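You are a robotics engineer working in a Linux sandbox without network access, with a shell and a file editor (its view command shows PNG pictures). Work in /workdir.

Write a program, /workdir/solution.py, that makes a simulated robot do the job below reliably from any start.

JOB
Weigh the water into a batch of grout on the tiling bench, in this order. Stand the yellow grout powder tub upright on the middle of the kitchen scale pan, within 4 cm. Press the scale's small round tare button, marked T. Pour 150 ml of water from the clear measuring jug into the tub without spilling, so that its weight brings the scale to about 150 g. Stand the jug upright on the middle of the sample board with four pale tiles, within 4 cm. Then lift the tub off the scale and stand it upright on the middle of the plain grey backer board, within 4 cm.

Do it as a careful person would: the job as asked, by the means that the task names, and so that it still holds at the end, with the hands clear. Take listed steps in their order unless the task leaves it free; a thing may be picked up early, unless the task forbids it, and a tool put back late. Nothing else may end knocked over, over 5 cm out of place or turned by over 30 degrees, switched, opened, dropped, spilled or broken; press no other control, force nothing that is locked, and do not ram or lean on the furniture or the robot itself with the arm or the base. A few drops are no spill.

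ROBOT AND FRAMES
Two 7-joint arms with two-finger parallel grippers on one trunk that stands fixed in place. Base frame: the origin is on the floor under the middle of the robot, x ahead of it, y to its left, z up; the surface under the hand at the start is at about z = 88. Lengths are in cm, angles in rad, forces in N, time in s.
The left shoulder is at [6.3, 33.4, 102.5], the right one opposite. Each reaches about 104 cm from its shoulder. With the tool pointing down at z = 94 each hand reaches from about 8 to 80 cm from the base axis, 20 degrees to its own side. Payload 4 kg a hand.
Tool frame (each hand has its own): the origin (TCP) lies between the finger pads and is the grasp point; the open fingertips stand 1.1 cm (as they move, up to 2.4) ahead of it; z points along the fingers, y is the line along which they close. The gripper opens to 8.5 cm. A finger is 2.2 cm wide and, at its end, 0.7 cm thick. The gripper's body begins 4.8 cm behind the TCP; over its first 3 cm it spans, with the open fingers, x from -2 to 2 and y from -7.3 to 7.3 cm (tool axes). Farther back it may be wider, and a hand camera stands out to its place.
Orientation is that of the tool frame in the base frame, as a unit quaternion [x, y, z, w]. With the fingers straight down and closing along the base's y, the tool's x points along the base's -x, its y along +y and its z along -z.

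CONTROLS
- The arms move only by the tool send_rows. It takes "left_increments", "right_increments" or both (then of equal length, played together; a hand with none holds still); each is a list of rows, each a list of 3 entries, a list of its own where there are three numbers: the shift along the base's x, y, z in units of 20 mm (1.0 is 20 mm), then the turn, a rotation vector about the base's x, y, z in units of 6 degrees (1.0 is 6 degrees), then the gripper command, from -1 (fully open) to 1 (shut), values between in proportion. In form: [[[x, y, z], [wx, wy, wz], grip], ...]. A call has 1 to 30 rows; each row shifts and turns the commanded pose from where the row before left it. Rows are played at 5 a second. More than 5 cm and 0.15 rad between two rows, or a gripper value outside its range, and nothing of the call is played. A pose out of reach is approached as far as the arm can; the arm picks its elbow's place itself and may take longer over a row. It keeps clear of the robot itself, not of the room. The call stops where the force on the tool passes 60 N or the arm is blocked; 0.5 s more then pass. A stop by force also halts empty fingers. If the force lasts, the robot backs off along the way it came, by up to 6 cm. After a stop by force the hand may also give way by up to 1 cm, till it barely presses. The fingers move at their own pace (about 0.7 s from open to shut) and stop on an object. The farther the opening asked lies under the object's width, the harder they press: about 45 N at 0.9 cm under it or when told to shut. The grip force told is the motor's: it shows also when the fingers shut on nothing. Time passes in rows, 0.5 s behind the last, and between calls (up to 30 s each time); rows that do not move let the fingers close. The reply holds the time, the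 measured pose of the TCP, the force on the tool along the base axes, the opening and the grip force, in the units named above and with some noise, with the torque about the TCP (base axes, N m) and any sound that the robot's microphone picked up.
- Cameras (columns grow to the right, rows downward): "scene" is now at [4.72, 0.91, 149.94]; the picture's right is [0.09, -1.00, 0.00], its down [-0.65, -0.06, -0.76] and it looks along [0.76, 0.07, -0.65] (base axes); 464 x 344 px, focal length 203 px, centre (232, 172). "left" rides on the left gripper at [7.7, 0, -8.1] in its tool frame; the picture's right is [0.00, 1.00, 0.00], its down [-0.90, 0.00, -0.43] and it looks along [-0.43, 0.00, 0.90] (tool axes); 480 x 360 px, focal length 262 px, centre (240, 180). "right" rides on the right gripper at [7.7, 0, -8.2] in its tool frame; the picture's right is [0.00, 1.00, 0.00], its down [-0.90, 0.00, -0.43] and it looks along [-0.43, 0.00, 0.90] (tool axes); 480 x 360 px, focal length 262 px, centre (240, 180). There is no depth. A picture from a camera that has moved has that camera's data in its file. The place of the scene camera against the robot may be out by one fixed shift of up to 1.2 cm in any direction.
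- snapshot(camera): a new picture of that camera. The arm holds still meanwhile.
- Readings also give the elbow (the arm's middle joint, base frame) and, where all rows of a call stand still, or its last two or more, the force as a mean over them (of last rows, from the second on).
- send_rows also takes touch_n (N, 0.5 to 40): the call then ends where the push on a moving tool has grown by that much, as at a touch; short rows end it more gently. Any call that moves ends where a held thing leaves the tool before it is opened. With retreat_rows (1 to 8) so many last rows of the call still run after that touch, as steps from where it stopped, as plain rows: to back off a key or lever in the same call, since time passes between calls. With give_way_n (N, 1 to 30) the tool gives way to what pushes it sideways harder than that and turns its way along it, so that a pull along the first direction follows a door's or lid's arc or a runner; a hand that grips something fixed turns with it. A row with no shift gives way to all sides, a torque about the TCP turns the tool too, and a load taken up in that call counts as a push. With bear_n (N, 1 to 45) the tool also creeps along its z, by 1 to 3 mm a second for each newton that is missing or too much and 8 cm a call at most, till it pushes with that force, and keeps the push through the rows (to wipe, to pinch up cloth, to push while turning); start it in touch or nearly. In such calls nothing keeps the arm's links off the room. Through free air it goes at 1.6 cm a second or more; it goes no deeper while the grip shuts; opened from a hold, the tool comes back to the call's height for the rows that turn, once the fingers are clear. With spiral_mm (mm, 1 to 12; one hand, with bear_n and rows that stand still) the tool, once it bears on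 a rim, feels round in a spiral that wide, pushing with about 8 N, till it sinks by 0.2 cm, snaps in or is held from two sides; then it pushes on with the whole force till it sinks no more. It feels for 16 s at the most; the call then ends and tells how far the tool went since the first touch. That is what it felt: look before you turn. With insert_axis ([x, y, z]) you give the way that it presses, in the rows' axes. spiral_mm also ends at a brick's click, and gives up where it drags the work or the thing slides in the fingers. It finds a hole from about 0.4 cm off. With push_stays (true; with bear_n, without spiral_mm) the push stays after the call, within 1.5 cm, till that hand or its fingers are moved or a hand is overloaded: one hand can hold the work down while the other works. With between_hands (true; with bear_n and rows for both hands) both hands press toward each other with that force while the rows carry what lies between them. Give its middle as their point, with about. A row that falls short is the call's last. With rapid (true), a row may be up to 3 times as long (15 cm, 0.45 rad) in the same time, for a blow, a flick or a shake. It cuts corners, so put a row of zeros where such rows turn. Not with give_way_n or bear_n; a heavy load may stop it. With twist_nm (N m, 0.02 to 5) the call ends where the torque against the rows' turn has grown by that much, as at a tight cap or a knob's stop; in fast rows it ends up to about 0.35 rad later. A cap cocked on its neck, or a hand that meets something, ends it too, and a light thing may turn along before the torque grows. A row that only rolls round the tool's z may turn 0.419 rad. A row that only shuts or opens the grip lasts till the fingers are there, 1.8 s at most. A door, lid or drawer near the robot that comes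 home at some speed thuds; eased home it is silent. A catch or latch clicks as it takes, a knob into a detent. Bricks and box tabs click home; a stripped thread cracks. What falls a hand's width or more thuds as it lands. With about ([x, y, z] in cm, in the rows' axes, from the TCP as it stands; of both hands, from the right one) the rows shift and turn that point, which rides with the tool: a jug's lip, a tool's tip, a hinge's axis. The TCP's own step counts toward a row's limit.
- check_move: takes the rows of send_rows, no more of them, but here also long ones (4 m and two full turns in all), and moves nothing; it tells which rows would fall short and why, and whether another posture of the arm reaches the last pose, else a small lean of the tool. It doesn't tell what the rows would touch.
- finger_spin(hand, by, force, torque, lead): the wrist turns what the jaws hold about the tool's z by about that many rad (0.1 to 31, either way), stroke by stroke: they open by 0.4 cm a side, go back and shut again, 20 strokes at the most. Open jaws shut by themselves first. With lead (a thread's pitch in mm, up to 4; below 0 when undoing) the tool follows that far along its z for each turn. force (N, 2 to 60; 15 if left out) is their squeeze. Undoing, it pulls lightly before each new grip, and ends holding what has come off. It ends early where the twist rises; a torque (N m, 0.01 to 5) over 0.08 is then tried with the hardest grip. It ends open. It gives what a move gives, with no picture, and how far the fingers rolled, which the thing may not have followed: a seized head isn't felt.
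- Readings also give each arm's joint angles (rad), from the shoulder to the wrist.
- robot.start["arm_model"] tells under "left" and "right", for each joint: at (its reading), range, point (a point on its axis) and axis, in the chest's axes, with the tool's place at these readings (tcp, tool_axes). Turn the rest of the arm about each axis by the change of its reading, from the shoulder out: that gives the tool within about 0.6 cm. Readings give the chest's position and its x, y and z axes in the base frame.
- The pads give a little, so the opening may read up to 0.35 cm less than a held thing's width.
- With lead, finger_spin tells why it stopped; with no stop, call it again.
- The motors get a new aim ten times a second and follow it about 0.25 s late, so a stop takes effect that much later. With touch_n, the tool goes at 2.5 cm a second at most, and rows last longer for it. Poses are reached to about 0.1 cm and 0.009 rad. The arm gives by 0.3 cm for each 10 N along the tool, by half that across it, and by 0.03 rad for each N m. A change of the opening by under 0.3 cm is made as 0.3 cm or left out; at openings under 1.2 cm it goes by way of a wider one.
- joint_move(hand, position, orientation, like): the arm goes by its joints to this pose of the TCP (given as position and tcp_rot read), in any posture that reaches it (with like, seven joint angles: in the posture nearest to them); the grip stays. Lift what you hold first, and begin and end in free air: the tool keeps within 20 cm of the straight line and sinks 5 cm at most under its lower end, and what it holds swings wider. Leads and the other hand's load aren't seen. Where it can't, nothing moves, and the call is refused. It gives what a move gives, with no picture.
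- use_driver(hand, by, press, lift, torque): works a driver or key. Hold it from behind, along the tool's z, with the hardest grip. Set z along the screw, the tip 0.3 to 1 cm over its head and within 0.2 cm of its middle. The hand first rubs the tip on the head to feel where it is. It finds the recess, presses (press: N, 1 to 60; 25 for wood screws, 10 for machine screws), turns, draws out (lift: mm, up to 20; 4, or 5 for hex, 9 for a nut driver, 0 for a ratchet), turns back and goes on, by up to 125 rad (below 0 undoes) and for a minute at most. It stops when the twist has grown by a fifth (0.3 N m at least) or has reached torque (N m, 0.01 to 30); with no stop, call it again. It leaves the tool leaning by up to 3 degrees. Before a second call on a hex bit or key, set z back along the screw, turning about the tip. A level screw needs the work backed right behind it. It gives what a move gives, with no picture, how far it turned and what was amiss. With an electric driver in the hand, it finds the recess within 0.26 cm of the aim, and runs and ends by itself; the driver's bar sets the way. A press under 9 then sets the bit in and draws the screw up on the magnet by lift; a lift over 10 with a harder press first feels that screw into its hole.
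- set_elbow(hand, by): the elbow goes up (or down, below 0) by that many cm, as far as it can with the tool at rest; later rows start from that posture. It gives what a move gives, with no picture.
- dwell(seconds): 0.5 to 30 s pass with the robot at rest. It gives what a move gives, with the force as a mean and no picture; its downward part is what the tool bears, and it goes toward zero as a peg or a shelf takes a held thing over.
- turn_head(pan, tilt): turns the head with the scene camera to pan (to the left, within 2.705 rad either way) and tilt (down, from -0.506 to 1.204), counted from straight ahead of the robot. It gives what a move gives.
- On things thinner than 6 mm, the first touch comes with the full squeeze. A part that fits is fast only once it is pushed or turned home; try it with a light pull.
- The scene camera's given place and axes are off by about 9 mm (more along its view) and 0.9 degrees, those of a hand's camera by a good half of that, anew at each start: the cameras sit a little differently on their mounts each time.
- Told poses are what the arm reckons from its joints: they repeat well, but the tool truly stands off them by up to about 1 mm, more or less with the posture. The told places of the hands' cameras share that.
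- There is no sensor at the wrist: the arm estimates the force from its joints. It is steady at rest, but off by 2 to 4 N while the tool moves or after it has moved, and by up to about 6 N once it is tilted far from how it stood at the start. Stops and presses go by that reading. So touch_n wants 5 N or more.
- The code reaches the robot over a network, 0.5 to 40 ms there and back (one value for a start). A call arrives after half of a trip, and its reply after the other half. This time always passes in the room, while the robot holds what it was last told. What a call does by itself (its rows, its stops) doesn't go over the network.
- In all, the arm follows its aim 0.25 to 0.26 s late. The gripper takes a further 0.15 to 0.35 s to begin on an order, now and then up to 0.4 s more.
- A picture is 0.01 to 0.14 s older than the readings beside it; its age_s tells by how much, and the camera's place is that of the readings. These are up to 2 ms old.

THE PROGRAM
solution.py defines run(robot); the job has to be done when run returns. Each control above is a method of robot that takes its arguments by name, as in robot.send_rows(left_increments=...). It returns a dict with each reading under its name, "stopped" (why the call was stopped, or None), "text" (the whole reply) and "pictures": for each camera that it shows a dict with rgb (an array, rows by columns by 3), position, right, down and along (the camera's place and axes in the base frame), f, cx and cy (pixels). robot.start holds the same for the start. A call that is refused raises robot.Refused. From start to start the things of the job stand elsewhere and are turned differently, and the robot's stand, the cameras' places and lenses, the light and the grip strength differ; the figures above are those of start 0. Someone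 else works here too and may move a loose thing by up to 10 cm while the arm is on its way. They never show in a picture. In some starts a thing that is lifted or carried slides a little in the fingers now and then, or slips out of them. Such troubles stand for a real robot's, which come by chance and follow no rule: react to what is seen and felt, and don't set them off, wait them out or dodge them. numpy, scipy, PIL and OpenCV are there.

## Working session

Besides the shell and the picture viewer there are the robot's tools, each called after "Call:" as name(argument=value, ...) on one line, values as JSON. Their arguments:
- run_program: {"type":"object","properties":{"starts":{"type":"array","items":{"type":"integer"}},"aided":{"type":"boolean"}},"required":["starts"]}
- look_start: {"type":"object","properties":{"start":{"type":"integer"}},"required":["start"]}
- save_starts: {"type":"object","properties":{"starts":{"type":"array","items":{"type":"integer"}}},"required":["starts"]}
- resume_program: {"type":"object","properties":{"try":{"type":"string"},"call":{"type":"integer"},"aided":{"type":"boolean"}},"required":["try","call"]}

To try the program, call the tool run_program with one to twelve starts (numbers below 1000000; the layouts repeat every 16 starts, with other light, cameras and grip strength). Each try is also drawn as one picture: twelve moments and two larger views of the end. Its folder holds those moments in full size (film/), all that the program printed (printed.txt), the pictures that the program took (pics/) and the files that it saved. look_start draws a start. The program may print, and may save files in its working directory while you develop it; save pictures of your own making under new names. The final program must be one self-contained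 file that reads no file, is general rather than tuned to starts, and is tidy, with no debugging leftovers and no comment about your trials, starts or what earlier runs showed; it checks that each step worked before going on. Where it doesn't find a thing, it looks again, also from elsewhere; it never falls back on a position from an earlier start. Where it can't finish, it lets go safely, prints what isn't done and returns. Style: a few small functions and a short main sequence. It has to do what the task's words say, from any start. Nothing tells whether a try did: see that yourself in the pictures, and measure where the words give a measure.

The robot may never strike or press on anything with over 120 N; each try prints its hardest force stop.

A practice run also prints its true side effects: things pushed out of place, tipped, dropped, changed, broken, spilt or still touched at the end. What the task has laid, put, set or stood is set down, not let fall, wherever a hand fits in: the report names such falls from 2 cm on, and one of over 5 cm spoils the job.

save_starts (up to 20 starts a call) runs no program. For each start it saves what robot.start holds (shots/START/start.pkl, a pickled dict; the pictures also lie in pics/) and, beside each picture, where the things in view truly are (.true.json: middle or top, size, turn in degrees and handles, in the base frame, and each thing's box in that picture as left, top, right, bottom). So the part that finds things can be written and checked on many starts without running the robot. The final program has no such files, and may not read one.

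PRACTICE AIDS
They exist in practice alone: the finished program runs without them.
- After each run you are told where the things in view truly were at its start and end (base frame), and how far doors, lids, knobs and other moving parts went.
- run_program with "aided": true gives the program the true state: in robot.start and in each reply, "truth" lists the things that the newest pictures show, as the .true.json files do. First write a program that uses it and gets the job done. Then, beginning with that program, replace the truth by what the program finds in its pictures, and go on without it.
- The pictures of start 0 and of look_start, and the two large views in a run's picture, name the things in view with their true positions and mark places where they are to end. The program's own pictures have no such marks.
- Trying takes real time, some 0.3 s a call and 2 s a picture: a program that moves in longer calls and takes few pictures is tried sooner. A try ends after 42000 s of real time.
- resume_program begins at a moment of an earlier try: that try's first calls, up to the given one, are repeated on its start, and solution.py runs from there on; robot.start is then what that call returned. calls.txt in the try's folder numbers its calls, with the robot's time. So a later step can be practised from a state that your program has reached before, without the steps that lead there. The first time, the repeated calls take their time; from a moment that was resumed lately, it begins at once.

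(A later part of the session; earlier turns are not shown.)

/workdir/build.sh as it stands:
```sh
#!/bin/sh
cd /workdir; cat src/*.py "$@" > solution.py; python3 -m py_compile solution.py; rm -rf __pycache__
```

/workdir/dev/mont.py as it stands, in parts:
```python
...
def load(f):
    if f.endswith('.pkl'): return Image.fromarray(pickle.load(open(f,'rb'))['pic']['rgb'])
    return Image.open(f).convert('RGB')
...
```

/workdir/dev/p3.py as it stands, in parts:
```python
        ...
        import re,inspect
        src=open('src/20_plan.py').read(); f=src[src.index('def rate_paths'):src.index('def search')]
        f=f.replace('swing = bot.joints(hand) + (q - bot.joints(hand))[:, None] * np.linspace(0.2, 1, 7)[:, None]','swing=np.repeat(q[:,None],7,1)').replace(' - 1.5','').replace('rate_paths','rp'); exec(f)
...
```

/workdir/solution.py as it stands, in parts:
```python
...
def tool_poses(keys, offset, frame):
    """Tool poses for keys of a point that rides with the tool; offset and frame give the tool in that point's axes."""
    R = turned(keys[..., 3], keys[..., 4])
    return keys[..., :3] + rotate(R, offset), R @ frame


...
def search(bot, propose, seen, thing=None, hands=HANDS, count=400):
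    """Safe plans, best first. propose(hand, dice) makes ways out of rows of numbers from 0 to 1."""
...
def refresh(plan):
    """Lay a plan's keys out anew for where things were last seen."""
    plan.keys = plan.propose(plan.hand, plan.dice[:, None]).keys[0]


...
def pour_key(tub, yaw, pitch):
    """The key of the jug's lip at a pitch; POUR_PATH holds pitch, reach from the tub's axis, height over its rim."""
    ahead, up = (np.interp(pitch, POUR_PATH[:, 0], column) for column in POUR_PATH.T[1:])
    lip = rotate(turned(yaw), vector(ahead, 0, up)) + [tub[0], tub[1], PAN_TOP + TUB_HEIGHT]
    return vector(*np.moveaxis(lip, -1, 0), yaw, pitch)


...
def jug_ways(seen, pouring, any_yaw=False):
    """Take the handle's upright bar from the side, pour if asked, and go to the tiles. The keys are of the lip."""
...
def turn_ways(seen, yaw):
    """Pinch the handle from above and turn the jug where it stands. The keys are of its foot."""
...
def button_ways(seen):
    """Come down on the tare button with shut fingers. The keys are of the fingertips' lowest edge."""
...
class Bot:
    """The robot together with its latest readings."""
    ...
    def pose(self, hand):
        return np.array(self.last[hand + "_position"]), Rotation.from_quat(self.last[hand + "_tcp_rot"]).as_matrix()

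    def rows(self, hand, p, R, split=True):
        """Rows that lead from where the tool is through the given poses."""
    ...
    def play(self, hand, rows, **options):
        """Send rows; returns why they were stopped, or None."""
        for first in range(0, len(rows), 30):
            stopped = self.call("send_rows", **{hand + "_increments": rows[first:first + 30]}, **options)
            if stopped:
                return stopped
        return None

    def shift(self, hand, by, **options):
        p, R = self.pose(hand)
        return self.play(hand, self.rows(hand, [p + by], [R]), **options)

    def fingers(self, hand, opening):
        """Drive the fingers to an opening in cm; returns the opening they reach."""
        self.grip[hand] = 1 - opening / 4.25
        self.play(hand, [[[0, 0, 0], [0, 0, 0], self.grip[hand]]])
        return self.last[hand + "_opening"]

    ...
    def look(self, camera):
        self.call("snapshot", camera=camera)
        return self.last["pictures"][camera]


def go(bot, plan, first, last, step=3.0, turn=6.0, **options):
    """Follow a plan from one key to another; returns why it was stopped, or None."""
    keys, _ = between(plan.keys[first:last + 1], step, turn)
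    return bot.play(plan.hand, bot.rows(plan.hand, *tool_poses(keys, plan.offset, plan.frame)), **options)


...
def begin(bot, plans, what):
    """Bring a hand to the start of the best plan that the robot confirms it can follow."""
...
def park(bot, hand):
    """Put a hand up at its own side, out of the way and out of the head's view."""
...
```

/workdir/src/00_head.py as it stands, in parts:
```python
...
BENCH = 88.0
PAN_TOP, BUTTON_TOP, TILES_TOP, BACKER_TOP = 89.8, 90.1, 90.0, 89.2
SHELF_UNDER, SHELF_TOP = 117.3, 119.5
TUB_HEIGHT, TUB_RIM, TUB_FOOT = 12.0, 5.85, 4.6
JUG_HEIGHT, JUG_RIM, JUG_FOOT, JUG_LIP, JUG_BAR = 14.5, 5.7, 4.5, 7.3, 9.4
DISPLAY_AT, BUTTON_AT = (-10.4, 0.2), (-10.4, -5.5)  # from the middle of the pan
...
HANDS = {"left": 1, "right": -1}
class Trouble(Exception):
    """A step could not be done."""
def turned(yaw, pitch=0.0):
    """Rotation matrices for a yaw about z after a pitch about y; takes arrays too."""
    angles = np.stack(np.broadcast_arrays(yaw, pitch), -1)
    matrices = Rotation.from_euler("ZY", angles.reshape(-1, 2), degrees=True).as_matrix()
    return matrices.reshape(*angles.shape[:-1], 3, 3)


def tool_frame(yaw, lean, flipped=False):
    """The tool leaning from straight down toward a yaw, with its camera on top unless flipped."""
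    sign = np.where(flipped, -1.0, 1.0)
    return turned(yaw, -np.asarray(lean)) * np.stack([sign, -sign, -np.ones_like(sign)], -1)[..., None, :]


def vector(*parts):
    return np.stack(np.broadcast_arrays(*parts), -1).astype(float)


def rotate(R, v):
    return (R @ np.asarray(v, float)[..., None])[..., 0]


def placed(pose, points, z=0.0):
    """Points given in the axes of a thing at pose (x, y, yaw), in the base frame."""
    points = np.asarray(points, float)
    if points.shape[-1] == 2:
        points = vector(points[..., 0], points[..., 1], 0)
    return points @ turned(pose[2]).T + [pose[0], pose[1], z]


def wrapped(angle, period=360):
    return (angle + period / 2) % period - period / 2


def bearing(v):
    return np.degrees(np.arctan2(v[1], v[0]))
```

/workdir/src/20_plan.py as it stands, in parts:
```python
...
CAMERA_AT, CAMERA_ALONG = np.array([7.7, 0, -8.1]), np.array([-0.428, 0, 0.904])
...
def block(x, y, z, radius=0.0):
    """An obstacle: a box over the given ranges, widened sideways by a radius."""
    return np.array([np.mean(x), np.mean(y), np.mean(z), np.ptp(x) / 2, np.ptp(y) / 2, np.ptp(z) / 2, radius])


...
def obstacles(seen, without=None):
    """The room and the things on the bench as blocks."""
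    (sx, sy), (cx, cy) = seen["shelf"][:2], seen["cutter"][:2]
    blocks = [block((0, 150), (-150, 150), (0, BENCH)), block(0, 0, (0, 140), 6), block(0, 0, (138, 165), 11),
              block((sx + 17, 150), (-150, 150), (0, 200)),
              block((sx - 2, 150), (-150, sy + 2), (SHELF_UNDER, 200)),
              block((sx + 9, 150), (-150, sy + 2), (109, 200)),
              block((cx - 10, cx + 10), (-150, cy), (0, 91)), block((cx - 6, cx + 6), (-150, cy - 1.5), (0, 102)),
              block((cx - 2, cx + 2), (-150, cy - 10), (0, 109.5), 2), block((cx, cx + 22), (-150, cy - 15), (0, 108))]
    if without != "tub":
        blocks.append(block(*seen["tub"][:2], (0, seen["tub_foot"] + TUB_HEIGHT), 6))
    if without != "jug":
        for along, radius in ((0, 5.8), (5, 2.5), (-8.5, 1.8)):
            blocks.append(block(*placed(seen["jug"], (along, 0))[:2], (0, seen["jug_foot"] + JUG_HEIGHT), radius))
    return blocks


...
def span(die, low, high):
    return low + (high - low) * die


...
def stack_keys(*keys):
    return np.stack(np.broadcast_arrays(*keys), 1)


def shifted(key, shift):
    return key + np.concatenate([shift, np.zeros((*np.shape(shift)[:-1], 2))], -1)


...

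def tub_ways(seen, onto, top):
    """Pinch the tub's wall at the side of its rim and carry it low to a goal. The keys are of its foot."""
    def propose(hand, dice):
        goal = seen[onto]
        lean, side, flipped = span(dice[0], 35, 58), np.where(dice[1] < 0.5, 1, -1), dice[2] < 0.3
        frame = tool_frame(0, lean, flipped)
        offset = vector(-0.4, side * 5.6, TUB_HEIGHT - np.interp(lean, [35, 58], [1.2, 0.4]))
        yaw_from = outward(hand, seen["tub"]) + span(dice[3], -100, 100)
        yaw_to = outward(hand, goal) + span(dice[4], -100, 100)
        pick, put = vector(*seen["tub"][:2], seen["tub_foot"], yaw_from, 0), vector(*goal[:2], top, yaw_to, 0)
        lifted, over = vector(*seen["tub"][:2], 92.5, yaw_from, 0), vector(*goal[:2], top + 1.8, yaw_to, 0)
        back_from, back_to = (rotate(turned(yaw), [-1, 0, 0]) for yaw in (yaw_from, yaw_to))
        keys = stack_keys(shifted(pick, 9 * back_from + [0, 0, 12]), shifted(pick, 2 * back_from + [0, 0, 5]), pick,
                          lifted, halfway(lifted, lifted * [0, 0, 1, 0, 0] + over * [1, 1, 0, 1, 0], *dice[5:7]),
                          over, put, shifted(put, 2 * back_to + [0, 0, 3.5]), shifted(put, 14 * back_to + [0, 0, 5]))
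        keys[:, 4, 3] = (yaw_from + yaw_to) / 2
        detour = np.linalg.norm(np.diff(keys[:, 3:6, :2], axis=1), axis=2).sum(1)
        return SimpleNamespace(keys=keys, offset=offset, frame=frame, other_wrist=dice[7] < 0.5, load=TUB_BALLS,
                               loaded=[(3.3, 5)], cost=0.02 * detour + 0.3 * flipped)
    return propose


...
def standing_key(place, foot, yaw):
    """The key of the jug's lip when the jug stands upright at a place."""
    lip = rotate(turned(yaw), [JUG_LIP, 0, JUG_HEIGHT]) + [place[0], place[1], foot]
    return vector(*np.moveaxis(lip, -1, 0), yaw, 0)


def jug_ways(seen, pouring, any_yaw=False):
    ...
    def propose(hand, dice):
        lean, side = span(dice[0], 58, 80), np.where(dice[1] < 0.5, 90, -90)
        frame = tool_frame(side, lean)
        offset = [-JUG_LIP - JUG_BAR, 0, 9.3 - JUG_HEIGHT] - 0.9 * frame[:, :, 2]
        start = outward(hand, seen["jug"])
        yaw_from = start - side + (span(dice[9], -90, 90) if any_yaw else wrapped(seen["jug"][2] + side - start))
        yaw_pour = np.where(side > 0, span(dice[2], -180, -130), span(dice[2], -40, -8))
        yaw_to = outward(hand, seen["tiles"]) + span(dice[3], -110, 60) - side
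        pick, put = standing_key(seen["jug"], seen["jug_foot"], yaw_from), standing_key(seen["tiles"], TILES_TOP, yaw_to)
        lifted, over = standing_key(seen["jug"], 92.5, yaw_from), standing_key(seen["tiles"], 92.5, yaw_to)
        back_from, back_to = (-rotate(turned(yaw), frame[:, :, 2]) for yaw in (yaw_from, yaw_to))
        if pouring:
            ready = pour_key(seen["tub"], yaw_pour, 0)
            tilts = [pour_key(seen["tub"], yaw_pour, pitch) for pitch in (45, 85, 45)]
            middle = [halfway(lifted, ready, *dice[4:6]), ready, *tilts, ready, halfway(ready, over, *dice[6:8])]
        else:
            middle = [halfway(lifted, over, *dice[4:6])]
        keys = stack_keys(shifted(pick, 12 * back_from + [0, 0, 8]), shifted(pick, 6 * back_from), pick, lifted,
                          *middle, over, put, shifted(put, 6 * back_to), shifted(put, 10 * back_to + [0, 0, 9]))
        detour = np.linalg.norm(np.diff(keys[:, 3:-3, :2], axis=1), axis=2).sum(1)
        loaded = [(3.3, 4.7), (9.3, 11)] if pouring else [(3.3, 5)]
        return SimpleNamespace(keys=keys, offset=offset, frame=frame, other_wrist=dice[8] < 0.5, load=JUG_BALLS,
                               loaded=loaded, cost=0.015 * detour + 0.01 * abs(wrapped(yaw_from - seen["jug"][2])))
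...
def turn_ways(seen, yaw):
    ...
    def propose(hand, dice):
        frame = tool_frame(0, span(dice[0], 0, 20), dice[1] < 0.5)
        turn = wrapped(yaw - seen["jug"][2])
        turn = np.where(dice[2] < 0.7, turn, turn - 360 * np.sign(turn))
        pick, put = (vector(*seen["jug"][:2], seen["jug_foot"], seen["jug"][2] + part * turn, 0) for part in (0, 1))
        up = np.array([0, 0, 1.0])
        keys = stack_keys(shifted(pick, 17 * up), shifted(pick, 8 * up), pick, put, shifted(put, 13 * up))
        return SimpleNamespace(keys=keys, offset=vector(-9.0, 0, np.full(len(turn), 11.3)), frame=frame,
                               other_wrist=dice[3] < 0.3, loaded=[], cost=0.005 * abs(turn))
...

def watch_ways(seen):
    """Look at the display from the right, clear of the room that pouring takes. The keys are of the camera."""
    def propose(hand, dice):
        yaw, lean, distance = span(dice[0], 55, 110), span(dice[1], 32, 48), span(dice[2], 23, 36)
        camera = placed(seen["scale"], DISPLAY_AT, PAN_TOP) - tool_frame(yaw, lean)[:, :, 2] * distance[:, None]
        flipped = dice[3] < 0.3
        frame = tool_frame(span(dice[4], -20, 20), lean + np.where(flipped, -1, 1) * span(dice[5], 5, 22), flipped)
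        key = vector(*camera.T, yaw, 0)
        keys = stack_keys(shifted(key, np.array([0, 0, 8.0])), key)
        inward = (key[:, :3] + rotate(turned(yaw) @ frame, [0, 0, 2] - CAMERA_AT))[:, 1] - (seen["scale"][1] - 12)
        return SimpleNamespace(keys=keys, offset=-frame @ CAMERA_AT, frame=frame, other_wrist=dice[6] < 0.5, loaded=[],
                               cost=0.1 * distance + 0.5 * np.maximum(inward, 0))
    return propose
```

```bash
cd /workdir && cp -r src src_v1 && python - <<'E'
import re
s=open('src/20_plan.py').read()
a=s.index('def watch_ways')
s=s[:a]+'''def view_ways(target, yaws=(-70, 70), leans=(5, 35), distances=(32, 42), keep_right=100):
    """Point a hand's camera at a target, with the fingers right of a given y. The keys are of the camera."""
    def propose(hand, dice):
        yaw, lean, distance = span(dice[0], *yaws), span(dice[1], *leans), span(dice[2], *distances)
        camera = target - tool_frame(yaw, lean)[:, :, 2] * distance[:, None]
        flipped = dice[3] < 0.3
        frame = tool_frame(span(dice[4], -20, 20), lean + np.where(flipped, -1, 1) * span(dice[5], 5, 22), flipped)
        key = vector(*camera.T, yaw, 0)
        keys = stack_keys(shifted(key, np.array([0, 0, 8.0])), key)
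        inward = (camera + rotate(turned(yaw) @ frame, [0, 0, 2] - CAMERA_AT))[:, 1] - keep_right
        return SimpleNamespace(keys=keys, offset=-frame @ CAMERA_AT, frame=frame, other_wrist=dice[6] < 0.5, loaded=[],
                               cost=0.1 * distance + 0.5 * np.maximum(inward, 0))
    return propose
'''
s=s.replace('''    if without != "tub":
        blocks.append(block(*seen["tub"][:2], (0, seen["tub_foot"] + TUB_HEIGHT), 6))
    if without != "jug":
        for along, radius in ((0, 5.8), (5, 2.5), (-8.5, 1.8)):
            blocks.append(block(*placed(seen["jug"], (along, 0))[:2], (0, seen["jug_foot"] + JUG_HEIGHT), radius))
''','''    if without != "tub" and "tub" in seen:
        blocks.append(block(*seen["tub"][:2], (0, floor_at(seen, seen["tub"]) + TUB_HEIGHT), 6))
    if without != "jug" and "jug" in seen:
        top = floor_at(seen, seen["jug"]) + JUG_HEIGHT
        for along, radius in ((0, 5.8), (5, 2.5), (-8.5, 1.8)):
            blocks.append(block(*placed(seen["jug"], (along, 0))[:2], (0, top), radius))
''')
s=s.replace('def tub_ways(seen, onto, top):','def tub_ways(seen, onto):').replace('''        goal = seen[onto]
''','''        goal, top, foot = seen[onto], TOPS[onto], floor_at(seen, seen["tub"])
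''').replace('seen["tub_foot"], yaw_from','foot, yaw_from')
s=s.replace('''        pick, put = standing_key(seen["jug"], seen["jug_foot"], yaw_from), standing_key(seen["tiles"], TILES_TOP, yaw_to)
''','''        pick = standing_key(seen["jug"], floor_at(seen, seen["jug"]), yaw_from)
        put = standing_key(seen["tiles"], TOPS["tiles"], yaw_to)
''')
s=s.replace('''        pick, put = (vector(*seen["jug"][:2], seen["jug_foot"], seen["jug"][2] + part * turn, 0) for part in (0, 1))
''','''        foot = floor_at(seen, seen["jug"])
        pick, put = (vector(*seen["jug"][:2], foot, seen["jug"][2] + part * turn, 0) for part in (0, 1))
''').replace('PAN_TOP','TOPS["scale"]')
open('src/20_plan.py','w').write(s)
h=open('src/00_head.py').read()
h=h.replace('PAN_TOP, BUTTON_TOP, TILES_TOP, BACKER_TOP = 89.8, 90.1, 90.0, 89.2\n','''TOPS = {"scale": 89.8, "tiles": 90.0, "backer": 89.2}
OUTLINES = {"scale": ((-12.8, 9.2), (-8, 8)), "tiles": ((-11, 11), (-16, 16)), "backer": ((-11, 11), (-15, 15))}
BUTTON_TOP = 90.1
''')
h=h.rstrip()+'''


def apart(a, b):
    return np.hypot(a[0] - b[0], a[1] - b[1])


def floor_at(seen, places):
    """The height at which the tub or the jug stands at places."""
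    places = np.asarray(places)
    height = np.full(places.shape[:-1], BENCH)
    for name in TOPS.keys() & seen.keys():
        x, y = np.moveaxis((places[..., :2] - seen[name][:2]) @ turned(seen[name][2])[:2, :2], -1, 0)
        (x0, x1), (y0, y1) = OUTLINES[name]
        height = np.where((x0 < x) & (x < x1) & (y0 < y) & (y < y1), TOPS[name], height)
    return height


'''
open('src/00_head.py','w').write(h)
E
python - <<'E'
import json
for s in (0,3,13):
  for t in json.load(open(f'/workdir/shots/{s}/pics/000_scene.true.json'))['things']:
    if any(k in t['name'] for k in ('scale','board','tare','display')) : print(s,{k:v for k,v in t.items() if k!='box'})
E
```

```text
0 {'name': 'kitchen scale pan', 'top': [57.4, -23.0, 89.8], 'size': [14.6, 14.0], 'yaw': -90.0}
0 {'name': 'kitchen scale tare button', 'centre': [47.0, -28.5, 89.9], 'handles': [[47.0, -28.5, 90.1]], 'moves': 'slides', 'axis': [0.0, 0.0, -1.0], 'now': -0.0, 'shut_open': [0.0, 0.2]}
0 {'name': 'tiled sample board', 'centre': [54.7, 28.9, 89.0], 'size': [32.0, 22.0, 2.0], 'yaw': -7.0, 'tilt': 0, 'foot_top_z': [88.0, 90.0]}
0 {'name': 'backer board', 'centre': [84.0, -30.0, 88.6], 'size': [30.0, 22.0, 1.2], 'yaw': 90.0, 'tilt': 0, 'foot_top_z': [88.0, 89.2]}
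0 {'name': 'kitchen scale', 'centre': [55.6, -23.0, 88.9], 'size': [17.0, 22.0, 1.8], 'yaw': -90.0, 'tilt': 0, 'foot_top_z': [88.0, 89.8]}
3 {'name': 'kitchen scale pan', 'top': [47.4, -32.2, 89.8], 'size': [14.6, 14.0], 'yaw': -90.0}
3 {'name': 'kitchen scale tare button', 'centre': [37.0, -37.7, 89.9], 'handles': [[37.0, -37.7, 90.1]], 'moves': 'slides', 'axis': [0.0, 0.0, -1.0], 'now': -0.0, 'shut_open': [0.0, 0.2]}
3 {'name': 'tiled sample board', 'centre': [46.2, 16.8, 89.0], 'size': [32.0, 22.0, 2.0], 'yaw': 81.0, 'tilt': 0, 'foot_top_z': [88.0, 90.0]}
3 {'name': 'backer board', 'centre': [74.0, -39.2, 88.6], 'size': [30.0, 22.0, 1.2], 'yaw': 90.0, 'tilt': 0, 'foot_top_z': [88.0, 89.2]}
3 {'name': 'kitchen scale', 'centre': [45.6, -32.2, 88.9], 'size': [17.0, 22.0, 1.8], 'yaw': -90.0, 'tilt': 0, 'foot_top_z': [88.0, 89.8]}
13 {'name': 'kitchen scale pan', 'top': [42.4, -27.8, 89.8], 'size': [14.6, 14.0], 'yaw': -90.0}
13 {'name': 'kitchen scale tare button', 'centre': [32.0, -33.3, 89.9], 'handles': [[32.0, -33.3, 90.1]], 'moves': 'slides', 'axis': [0.0, 0.0, -1.0], 'now': -0.0, 'shut_open': [0.0, 0.2]}
13 {'name': 'tiled sample board', 'centre': [39.5, 28.4, 89.0], 'size': [32.0, 22.0, 2.0], 'yaw': -93.0, 'tilt': 0, 'foot_top_z': [88.0, 90.0]}
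13 {'name': 'backer board', 'centre': [67.3, -34.0, 88.6], 'size': [30.0, 22.0, 1.2], 'yaw': -77.0, 'tilt': 0, 'foot_top_z': [88.0, 89.2]}
13 {'name': 'kitchen scale', 'centre': [40.6, -27.8, 88.9], 'size': [17.0, 22.0, 1.8], 'yaw': -90.0, 'tilt': 0, 'foot_top_z': [88.0, 89.8]}
```

```bash
cd /workdir && sed -i 's/^OUTLINES = .*/OUTLINES = {"scale": ((-12.8, 9.2), (-8.5, 8.5)), "tiles": ((-16, 16), (-11, 11)), "backer": ((-15, 15), (-11, 11))}/' src/00_head.py && cat > src/40_steps.py <<'E'
# ---------------------------------------------------------------- the steps

def observe(bot, seen, *cameras):
    """Take pictures and note where things are; returns the names of those found."""
    found = set()
    for camera in cameras:
        found |= notice(bot, seen, camera)
    return found


def inspect(bot, seen, target, hands=HANDS, **limits):
    """Bring a hand's camera near a point and look."""
    plan = begin(bot, search(bot, view_ways(target, **limits), seen, hands=hands), "look closer")
    go(bot, plan, 0, 1)
    return observe(bot, seen, plan.hand)


def survey(bot, seen):
    for hand in HANDS:
        park(bot, hand)
    observe(bot, seen, "scene")


def moved(before, seen, names, by):
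    return any(apart(before[name], seen[name]) > by for name in names)


def take_hold(bot, seen, plan, name, opening, width):
    """Close in on a thing, looking on the way, and grip it; returns whether the hand has it."""
    hand, planned = plan.hand, dict(seen)
    bot.fingers(hand, opening)
    for key in (0, 1):
        found = observe(bot, seen, "scene", hand)
        if name not in found or moved(planned, seen, THINGS, 3):
            break
        refresh(plan)
        if go(bot, plan, key, key + 1, step=(2.5, 1.2)[key], touch_n=15):
            key += 1
            break
    else:
        if width[0] < bot.fingers(hand, 0) < width[1]:
            return True
        bot.fingers(hand, opening)
        key = 2
    back(bot, plan, key)
    return False


def back(bot, plan, key):
    """Return along a plan from one of its first keys to its start."""
    keys = plan.keys[:key][::-1]
    bot.play(plan.hand, bot.rows(plan.hand, *tool_poses(keys, plan.offset, plan.frame)))


def holds(bot, hand):
    return bot.last[hand + "_opening"] > 0.3


def let_go(bot, seen, plan, opening):
    """Lower what the hand carries onto what lies under it, open the fingers and draw back."""
    hand, (p, R) = plan.hand, bot.pose(plan.hand)
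    yaw = bearing((R @ plan.frame.T)[:, 0])
    here = vector(*(p - rotate(turned(yaw), plan.offset)), yaw, 0)
    put = plan.keys[-3]
    leave = plan.keys[-2:, :3] - put[:3]
    if holds(bot, hand):
        foot = here[:3] - rotate(turned(yaw), plan.above_foot)
        drop = foot[2] - floor_at(seen, foot)
        bot.play(hand, bot.rows(hand, p - np.outer(np.linspace(0, drop, 2 + int(drop / 0.4))[1:], [0, 0, 1]), [R] * 99), touch_n=12)
        bot.fingers(hand, opening)
    p = bot.pose(hand)[0]
    bot.play(hand, bot.rows(hand, p + rotate(turned(yaw - put[3]), leave), [R, R]))
    bot.fingers(hand, opening)


def carry(bot, seen, plan, first, last, goal):
    """Carry a held thing between two keys; returns whether it got there in the hand."""
    return not go(bot, plan, first, last, step=2.0, turn=5.0) and holds(bot, plan.hand)


def deliver(bot, seen, plan, first, goal):
    """Carry a held thing from a key to over its goal, and make up for where that now lies."""
    over = len(plan.keys) - 4
    if carry(bot, seen, plan, first, over, goal):
        aim = seen[goal]
        observe(bot, seen, "scene", plan.hand)
        bot.shift(plan.hand, vector(*(seen[goal] - aim)[:2], 0), touch_n=12)


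def lift(bot, seen, plan):
    ok = not go(bot, plan, 2, 3, step=0.8) and holds(bot, plan.hand)
    observe(bot, seen, plan.hand)
    return ok


def stand_tub(bot, seen, goal):
    for _ in range(6):
        survey(bot, seen)
        if apart(seen["tub"], seen[goal]) < 2.5:
            return
        plan = begin(bot, search(bot, tub_ways(seen, goal), seen, "tub"), "move the tub")
        plan.above_foot = np.zeros(3)
        if take_hold(bot, seen, plan, "tub", 3.6, (0.3, 1.6)):
            if lift(bot, seen, plan):
                deliver(bot, seen, plan, 3, goal)
            let_go(bot, seen, plan, 3.2)
            observe(bot, seen, plan.hand)
    raise Trouble("the tub does not stand where it should")


def tare(bot, seen):
    for _ in range(4):
        plan = begin(bot, search(bot, button_ways(seen), seen, hands=["right"]), "press the tare button")
        planned = dict(seen)
        bot.fingers("right", 0)
        observe(bot, seen, "right")
        if moved(planned, seen, ["scale", "tub"], 3):
            continue
        refresh(plan)
        go(bot, plan, 0, 1)
        observe(bot, seen, "right")
        refresh(plan)
        go(bot, plan, 1, 2)
        bot.shift("right", [0, 0, -1])
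        bot.play("right", [[[0, 0, -0.075], [0, 0, 0], 1]] * 8, touch_n=10)
        back(bot, plan, 3)
        observe(bot, seen, "right")
        if weight(bot, seen) == 0:
            return
    raise Trouble("the scale is not tared")


def grip_jug(bot, seen, pouring):
    """Take the jug by its handle, after turning it if need be; returns the plan, or None."""
    hands = ["left"] if pouring else HANDS
    survey(bot, seen)
    inspect(bot, seen, vector(*seen["jug"][:2], BENCH + 7))
    survey(bot, seen)
    plans = search(bot, jug_ways(seen, pouring), seen, "jug", hands)
    if not plans or plans[0].safety < 1.5:
        yaw = search(bot, jug_ways(seen, pouring, any_yaw=True), seen, "jug", hands)[0].keys[2, 3]
        plan = begin(bot, search(bot, turn_ways(seen, yaw), seen, "jug"), "turn the jug")
        if take_hold(bot, seen, plan, "jug", 6, (1.5, 3)):
            go(bot, plan, 2, 3, step=2, turn=4)
            bot.fingers(plan.hand, 5)
            go(bot, plan, 3, 4)
            observe(bot, seen, plan.hand)
        return None
    if pouring:
        inspect(bot, seen, placed(seen["scale"], DISPLAY_AT, TOPS["scale"]), ["right"], yaws=(55, 110), leans=(32, 48),
                distances=(23, 36), keep_right=seen["scale"][1] - 12)
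        plans = search(bot, jug_ways(seen, pouring), seen, "jug", hands)
    plan = begin(bot, plans, "carry the jug")
    plan.above_foot = np.array([JUG_LIP, 0, JUG_HEIGHT])
    return plan if take_hold(bot, seen, plan, "jug", 2.8, (0.6, 1.6)) else None


def add_water(bot, seen):
    for _ in range(6):
        plan = grip_jug(bot, seen, True)
        if plan:
            poured = lift(bot, seen, plan) and carry(bot, seen, plan, 3, 5, "tub") and pour(bot, seen, plan)
            if poured:
                deliver(bot, seen, plan, 9, "tiles")
            let_go(bot, seen, plan, 2.8)
            observe(bot, seen, plan.hand)
            if poured:
                return
    raise Trouble("the water is not poured")


def stand_jug(bot, seen):
    for _ in range(6):
        survey(bot, seen)
        if apart(seen["jug"], seen["tiles"]) < 2.5:
            return
        plan = grip_jug(bot, seen, False)
        if plan:
            if lift(bot, seen, plan):
                deliver(bot, seen, plan, 3, "tiles")
            let_go(bot, seen, plan, 2.8)
            observe(bot, seen, plan.hand)
    raise Trouble("the jug does not stand on the sample board")


def run(robot):
    bot, seen = Bot(robot), {}
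    bot.call("turn_head", pan=0, tilt=0.85)
    stand_tub(bot, seen, "scale")
    tare(bot, seen)
    add_water(bot, seen)
    stand_jug(bot, seen)
    stand_tub(bot, seen, "backer")
E
cat > dev/e6.py <<'E'

import pickle, traceback, time
np.set_printoptions(precision=1,suppress=True,linewidth=170)
NAMES=dict(tub='grout powder tub',jug='measuring jug',scale='kitchen scale pan',tiles='tiled sample board',backer='backer board',cutter='tile snapper carriage')
THINGS=['tub','jug','scale','tiles','backer']
LOG=[]
def notice(bot,seen,cam):
    import sys
    pic=bot.look(cam); found=set()
    tags=[]; f=sys._getframe()
    while f and f.f_code.co_name!='run': tags.append(f.f_code.co_name); f=f.f_back
    LOG.append(dict(cam=cam,tag='/'.join(tags[2:][::-1]),read={k:v for k,v in bot.last.items() if k not in('pictures','arm_model','text')},seen=dict(seen)))
    for k,n in NAMES.items():
        t=next((t for t in bot.last['truth'] if t['name']==n),None)
        if not t: continue
        found.add(k); c=t.get('centre',t.get('top')); a=np.radians(t.get('yaw',0))
        if k=='jug': new=np.array([c[0]-1.35*np.cos(a),c[1]-1.35*np.sin(a),wrapped(t['yaw']+180)])
        elif k=='cutter': new=np.array([c[0],c[1]+10,0]); seen['shelf']=np.array([c[0]+22.4,c[1]+25.5,0])
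        elif k=='scale': new=np.array([c[0],c[1],wrapped(t['yaw']+90)])
        else: new=np.array([c[0],c[1],t['yaw']*(k!='tub')],float)
        if k in seen and apart(new,seen[k])>1 and not any(x in tags for x in('deliver','lift','pour')) and (k not in('tub','jug') or apart(new,seen[k])<12): print(f"{bot.last['time']:.0f}s {k} moved {(new-seen[k])} {LOG[-1]['tag']}")
        seen[k]=new
    return found
def weight(bot,seen): return 0
def pour(bot,seen,plan):
    observe(bot,seen,'scene','left','right')
    for a,b in((0,27),(27,0)):
        ks=pour_key(seen['tub'],plan.keys[5,3],np.linspace(a,b,10)[1:])
        if bot.play('left',bot.rows('left',*tool_poses(ks,plan.offset,plan.frame))): return False
        if b: observe(bot,seen,'scene','left','right')
    return True
_call=Bot.call
def call(self,control,**k):
    s=_call(self,control,**k)
    if s and 'as much as was asked' not in s: print(f"{self.last['time']:.0f}s",control,s[:130],self.last['left_opening'],self.last['right_opening'])
    elif s and k.get('touch_n')==15: print(f"{self.last['time']:.0f}s",'touch on approach',s[:18])
    return s
Bot.call=call
def run(robot):
    bot,seen=Bot(robot),{}; t0=time.time()
    try:
        for h in HANDS: park(bot,h)
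        bot.call('turn_head',pan=-0.3,tilt=0.85); observe(bot,seen,'scene')
        bot.call('turn_head',pan=0,tilt=0.85); observe(bot,seen,'scene')
        inspect(bot,seen,vector(*seen['jug'][:2],95))
        stand_tub(bot,seen,'scale'); tare(bot,seen); add_water(bot,seen); stand_jug(bot,seen); stand_tub(bot,seen,'backer')
    except Exception: print(traceback.format_exc()[-330:])
    pickle.dump(LOG,open('log.pkl','wb')); print('t',bot.last['time'],len(LOG),round(time.time()-t0))
E
./build.sh dev/e6.py && python -c "import ast;ast.parse(open('solution.py').read())"
```

```text
(no output)
```

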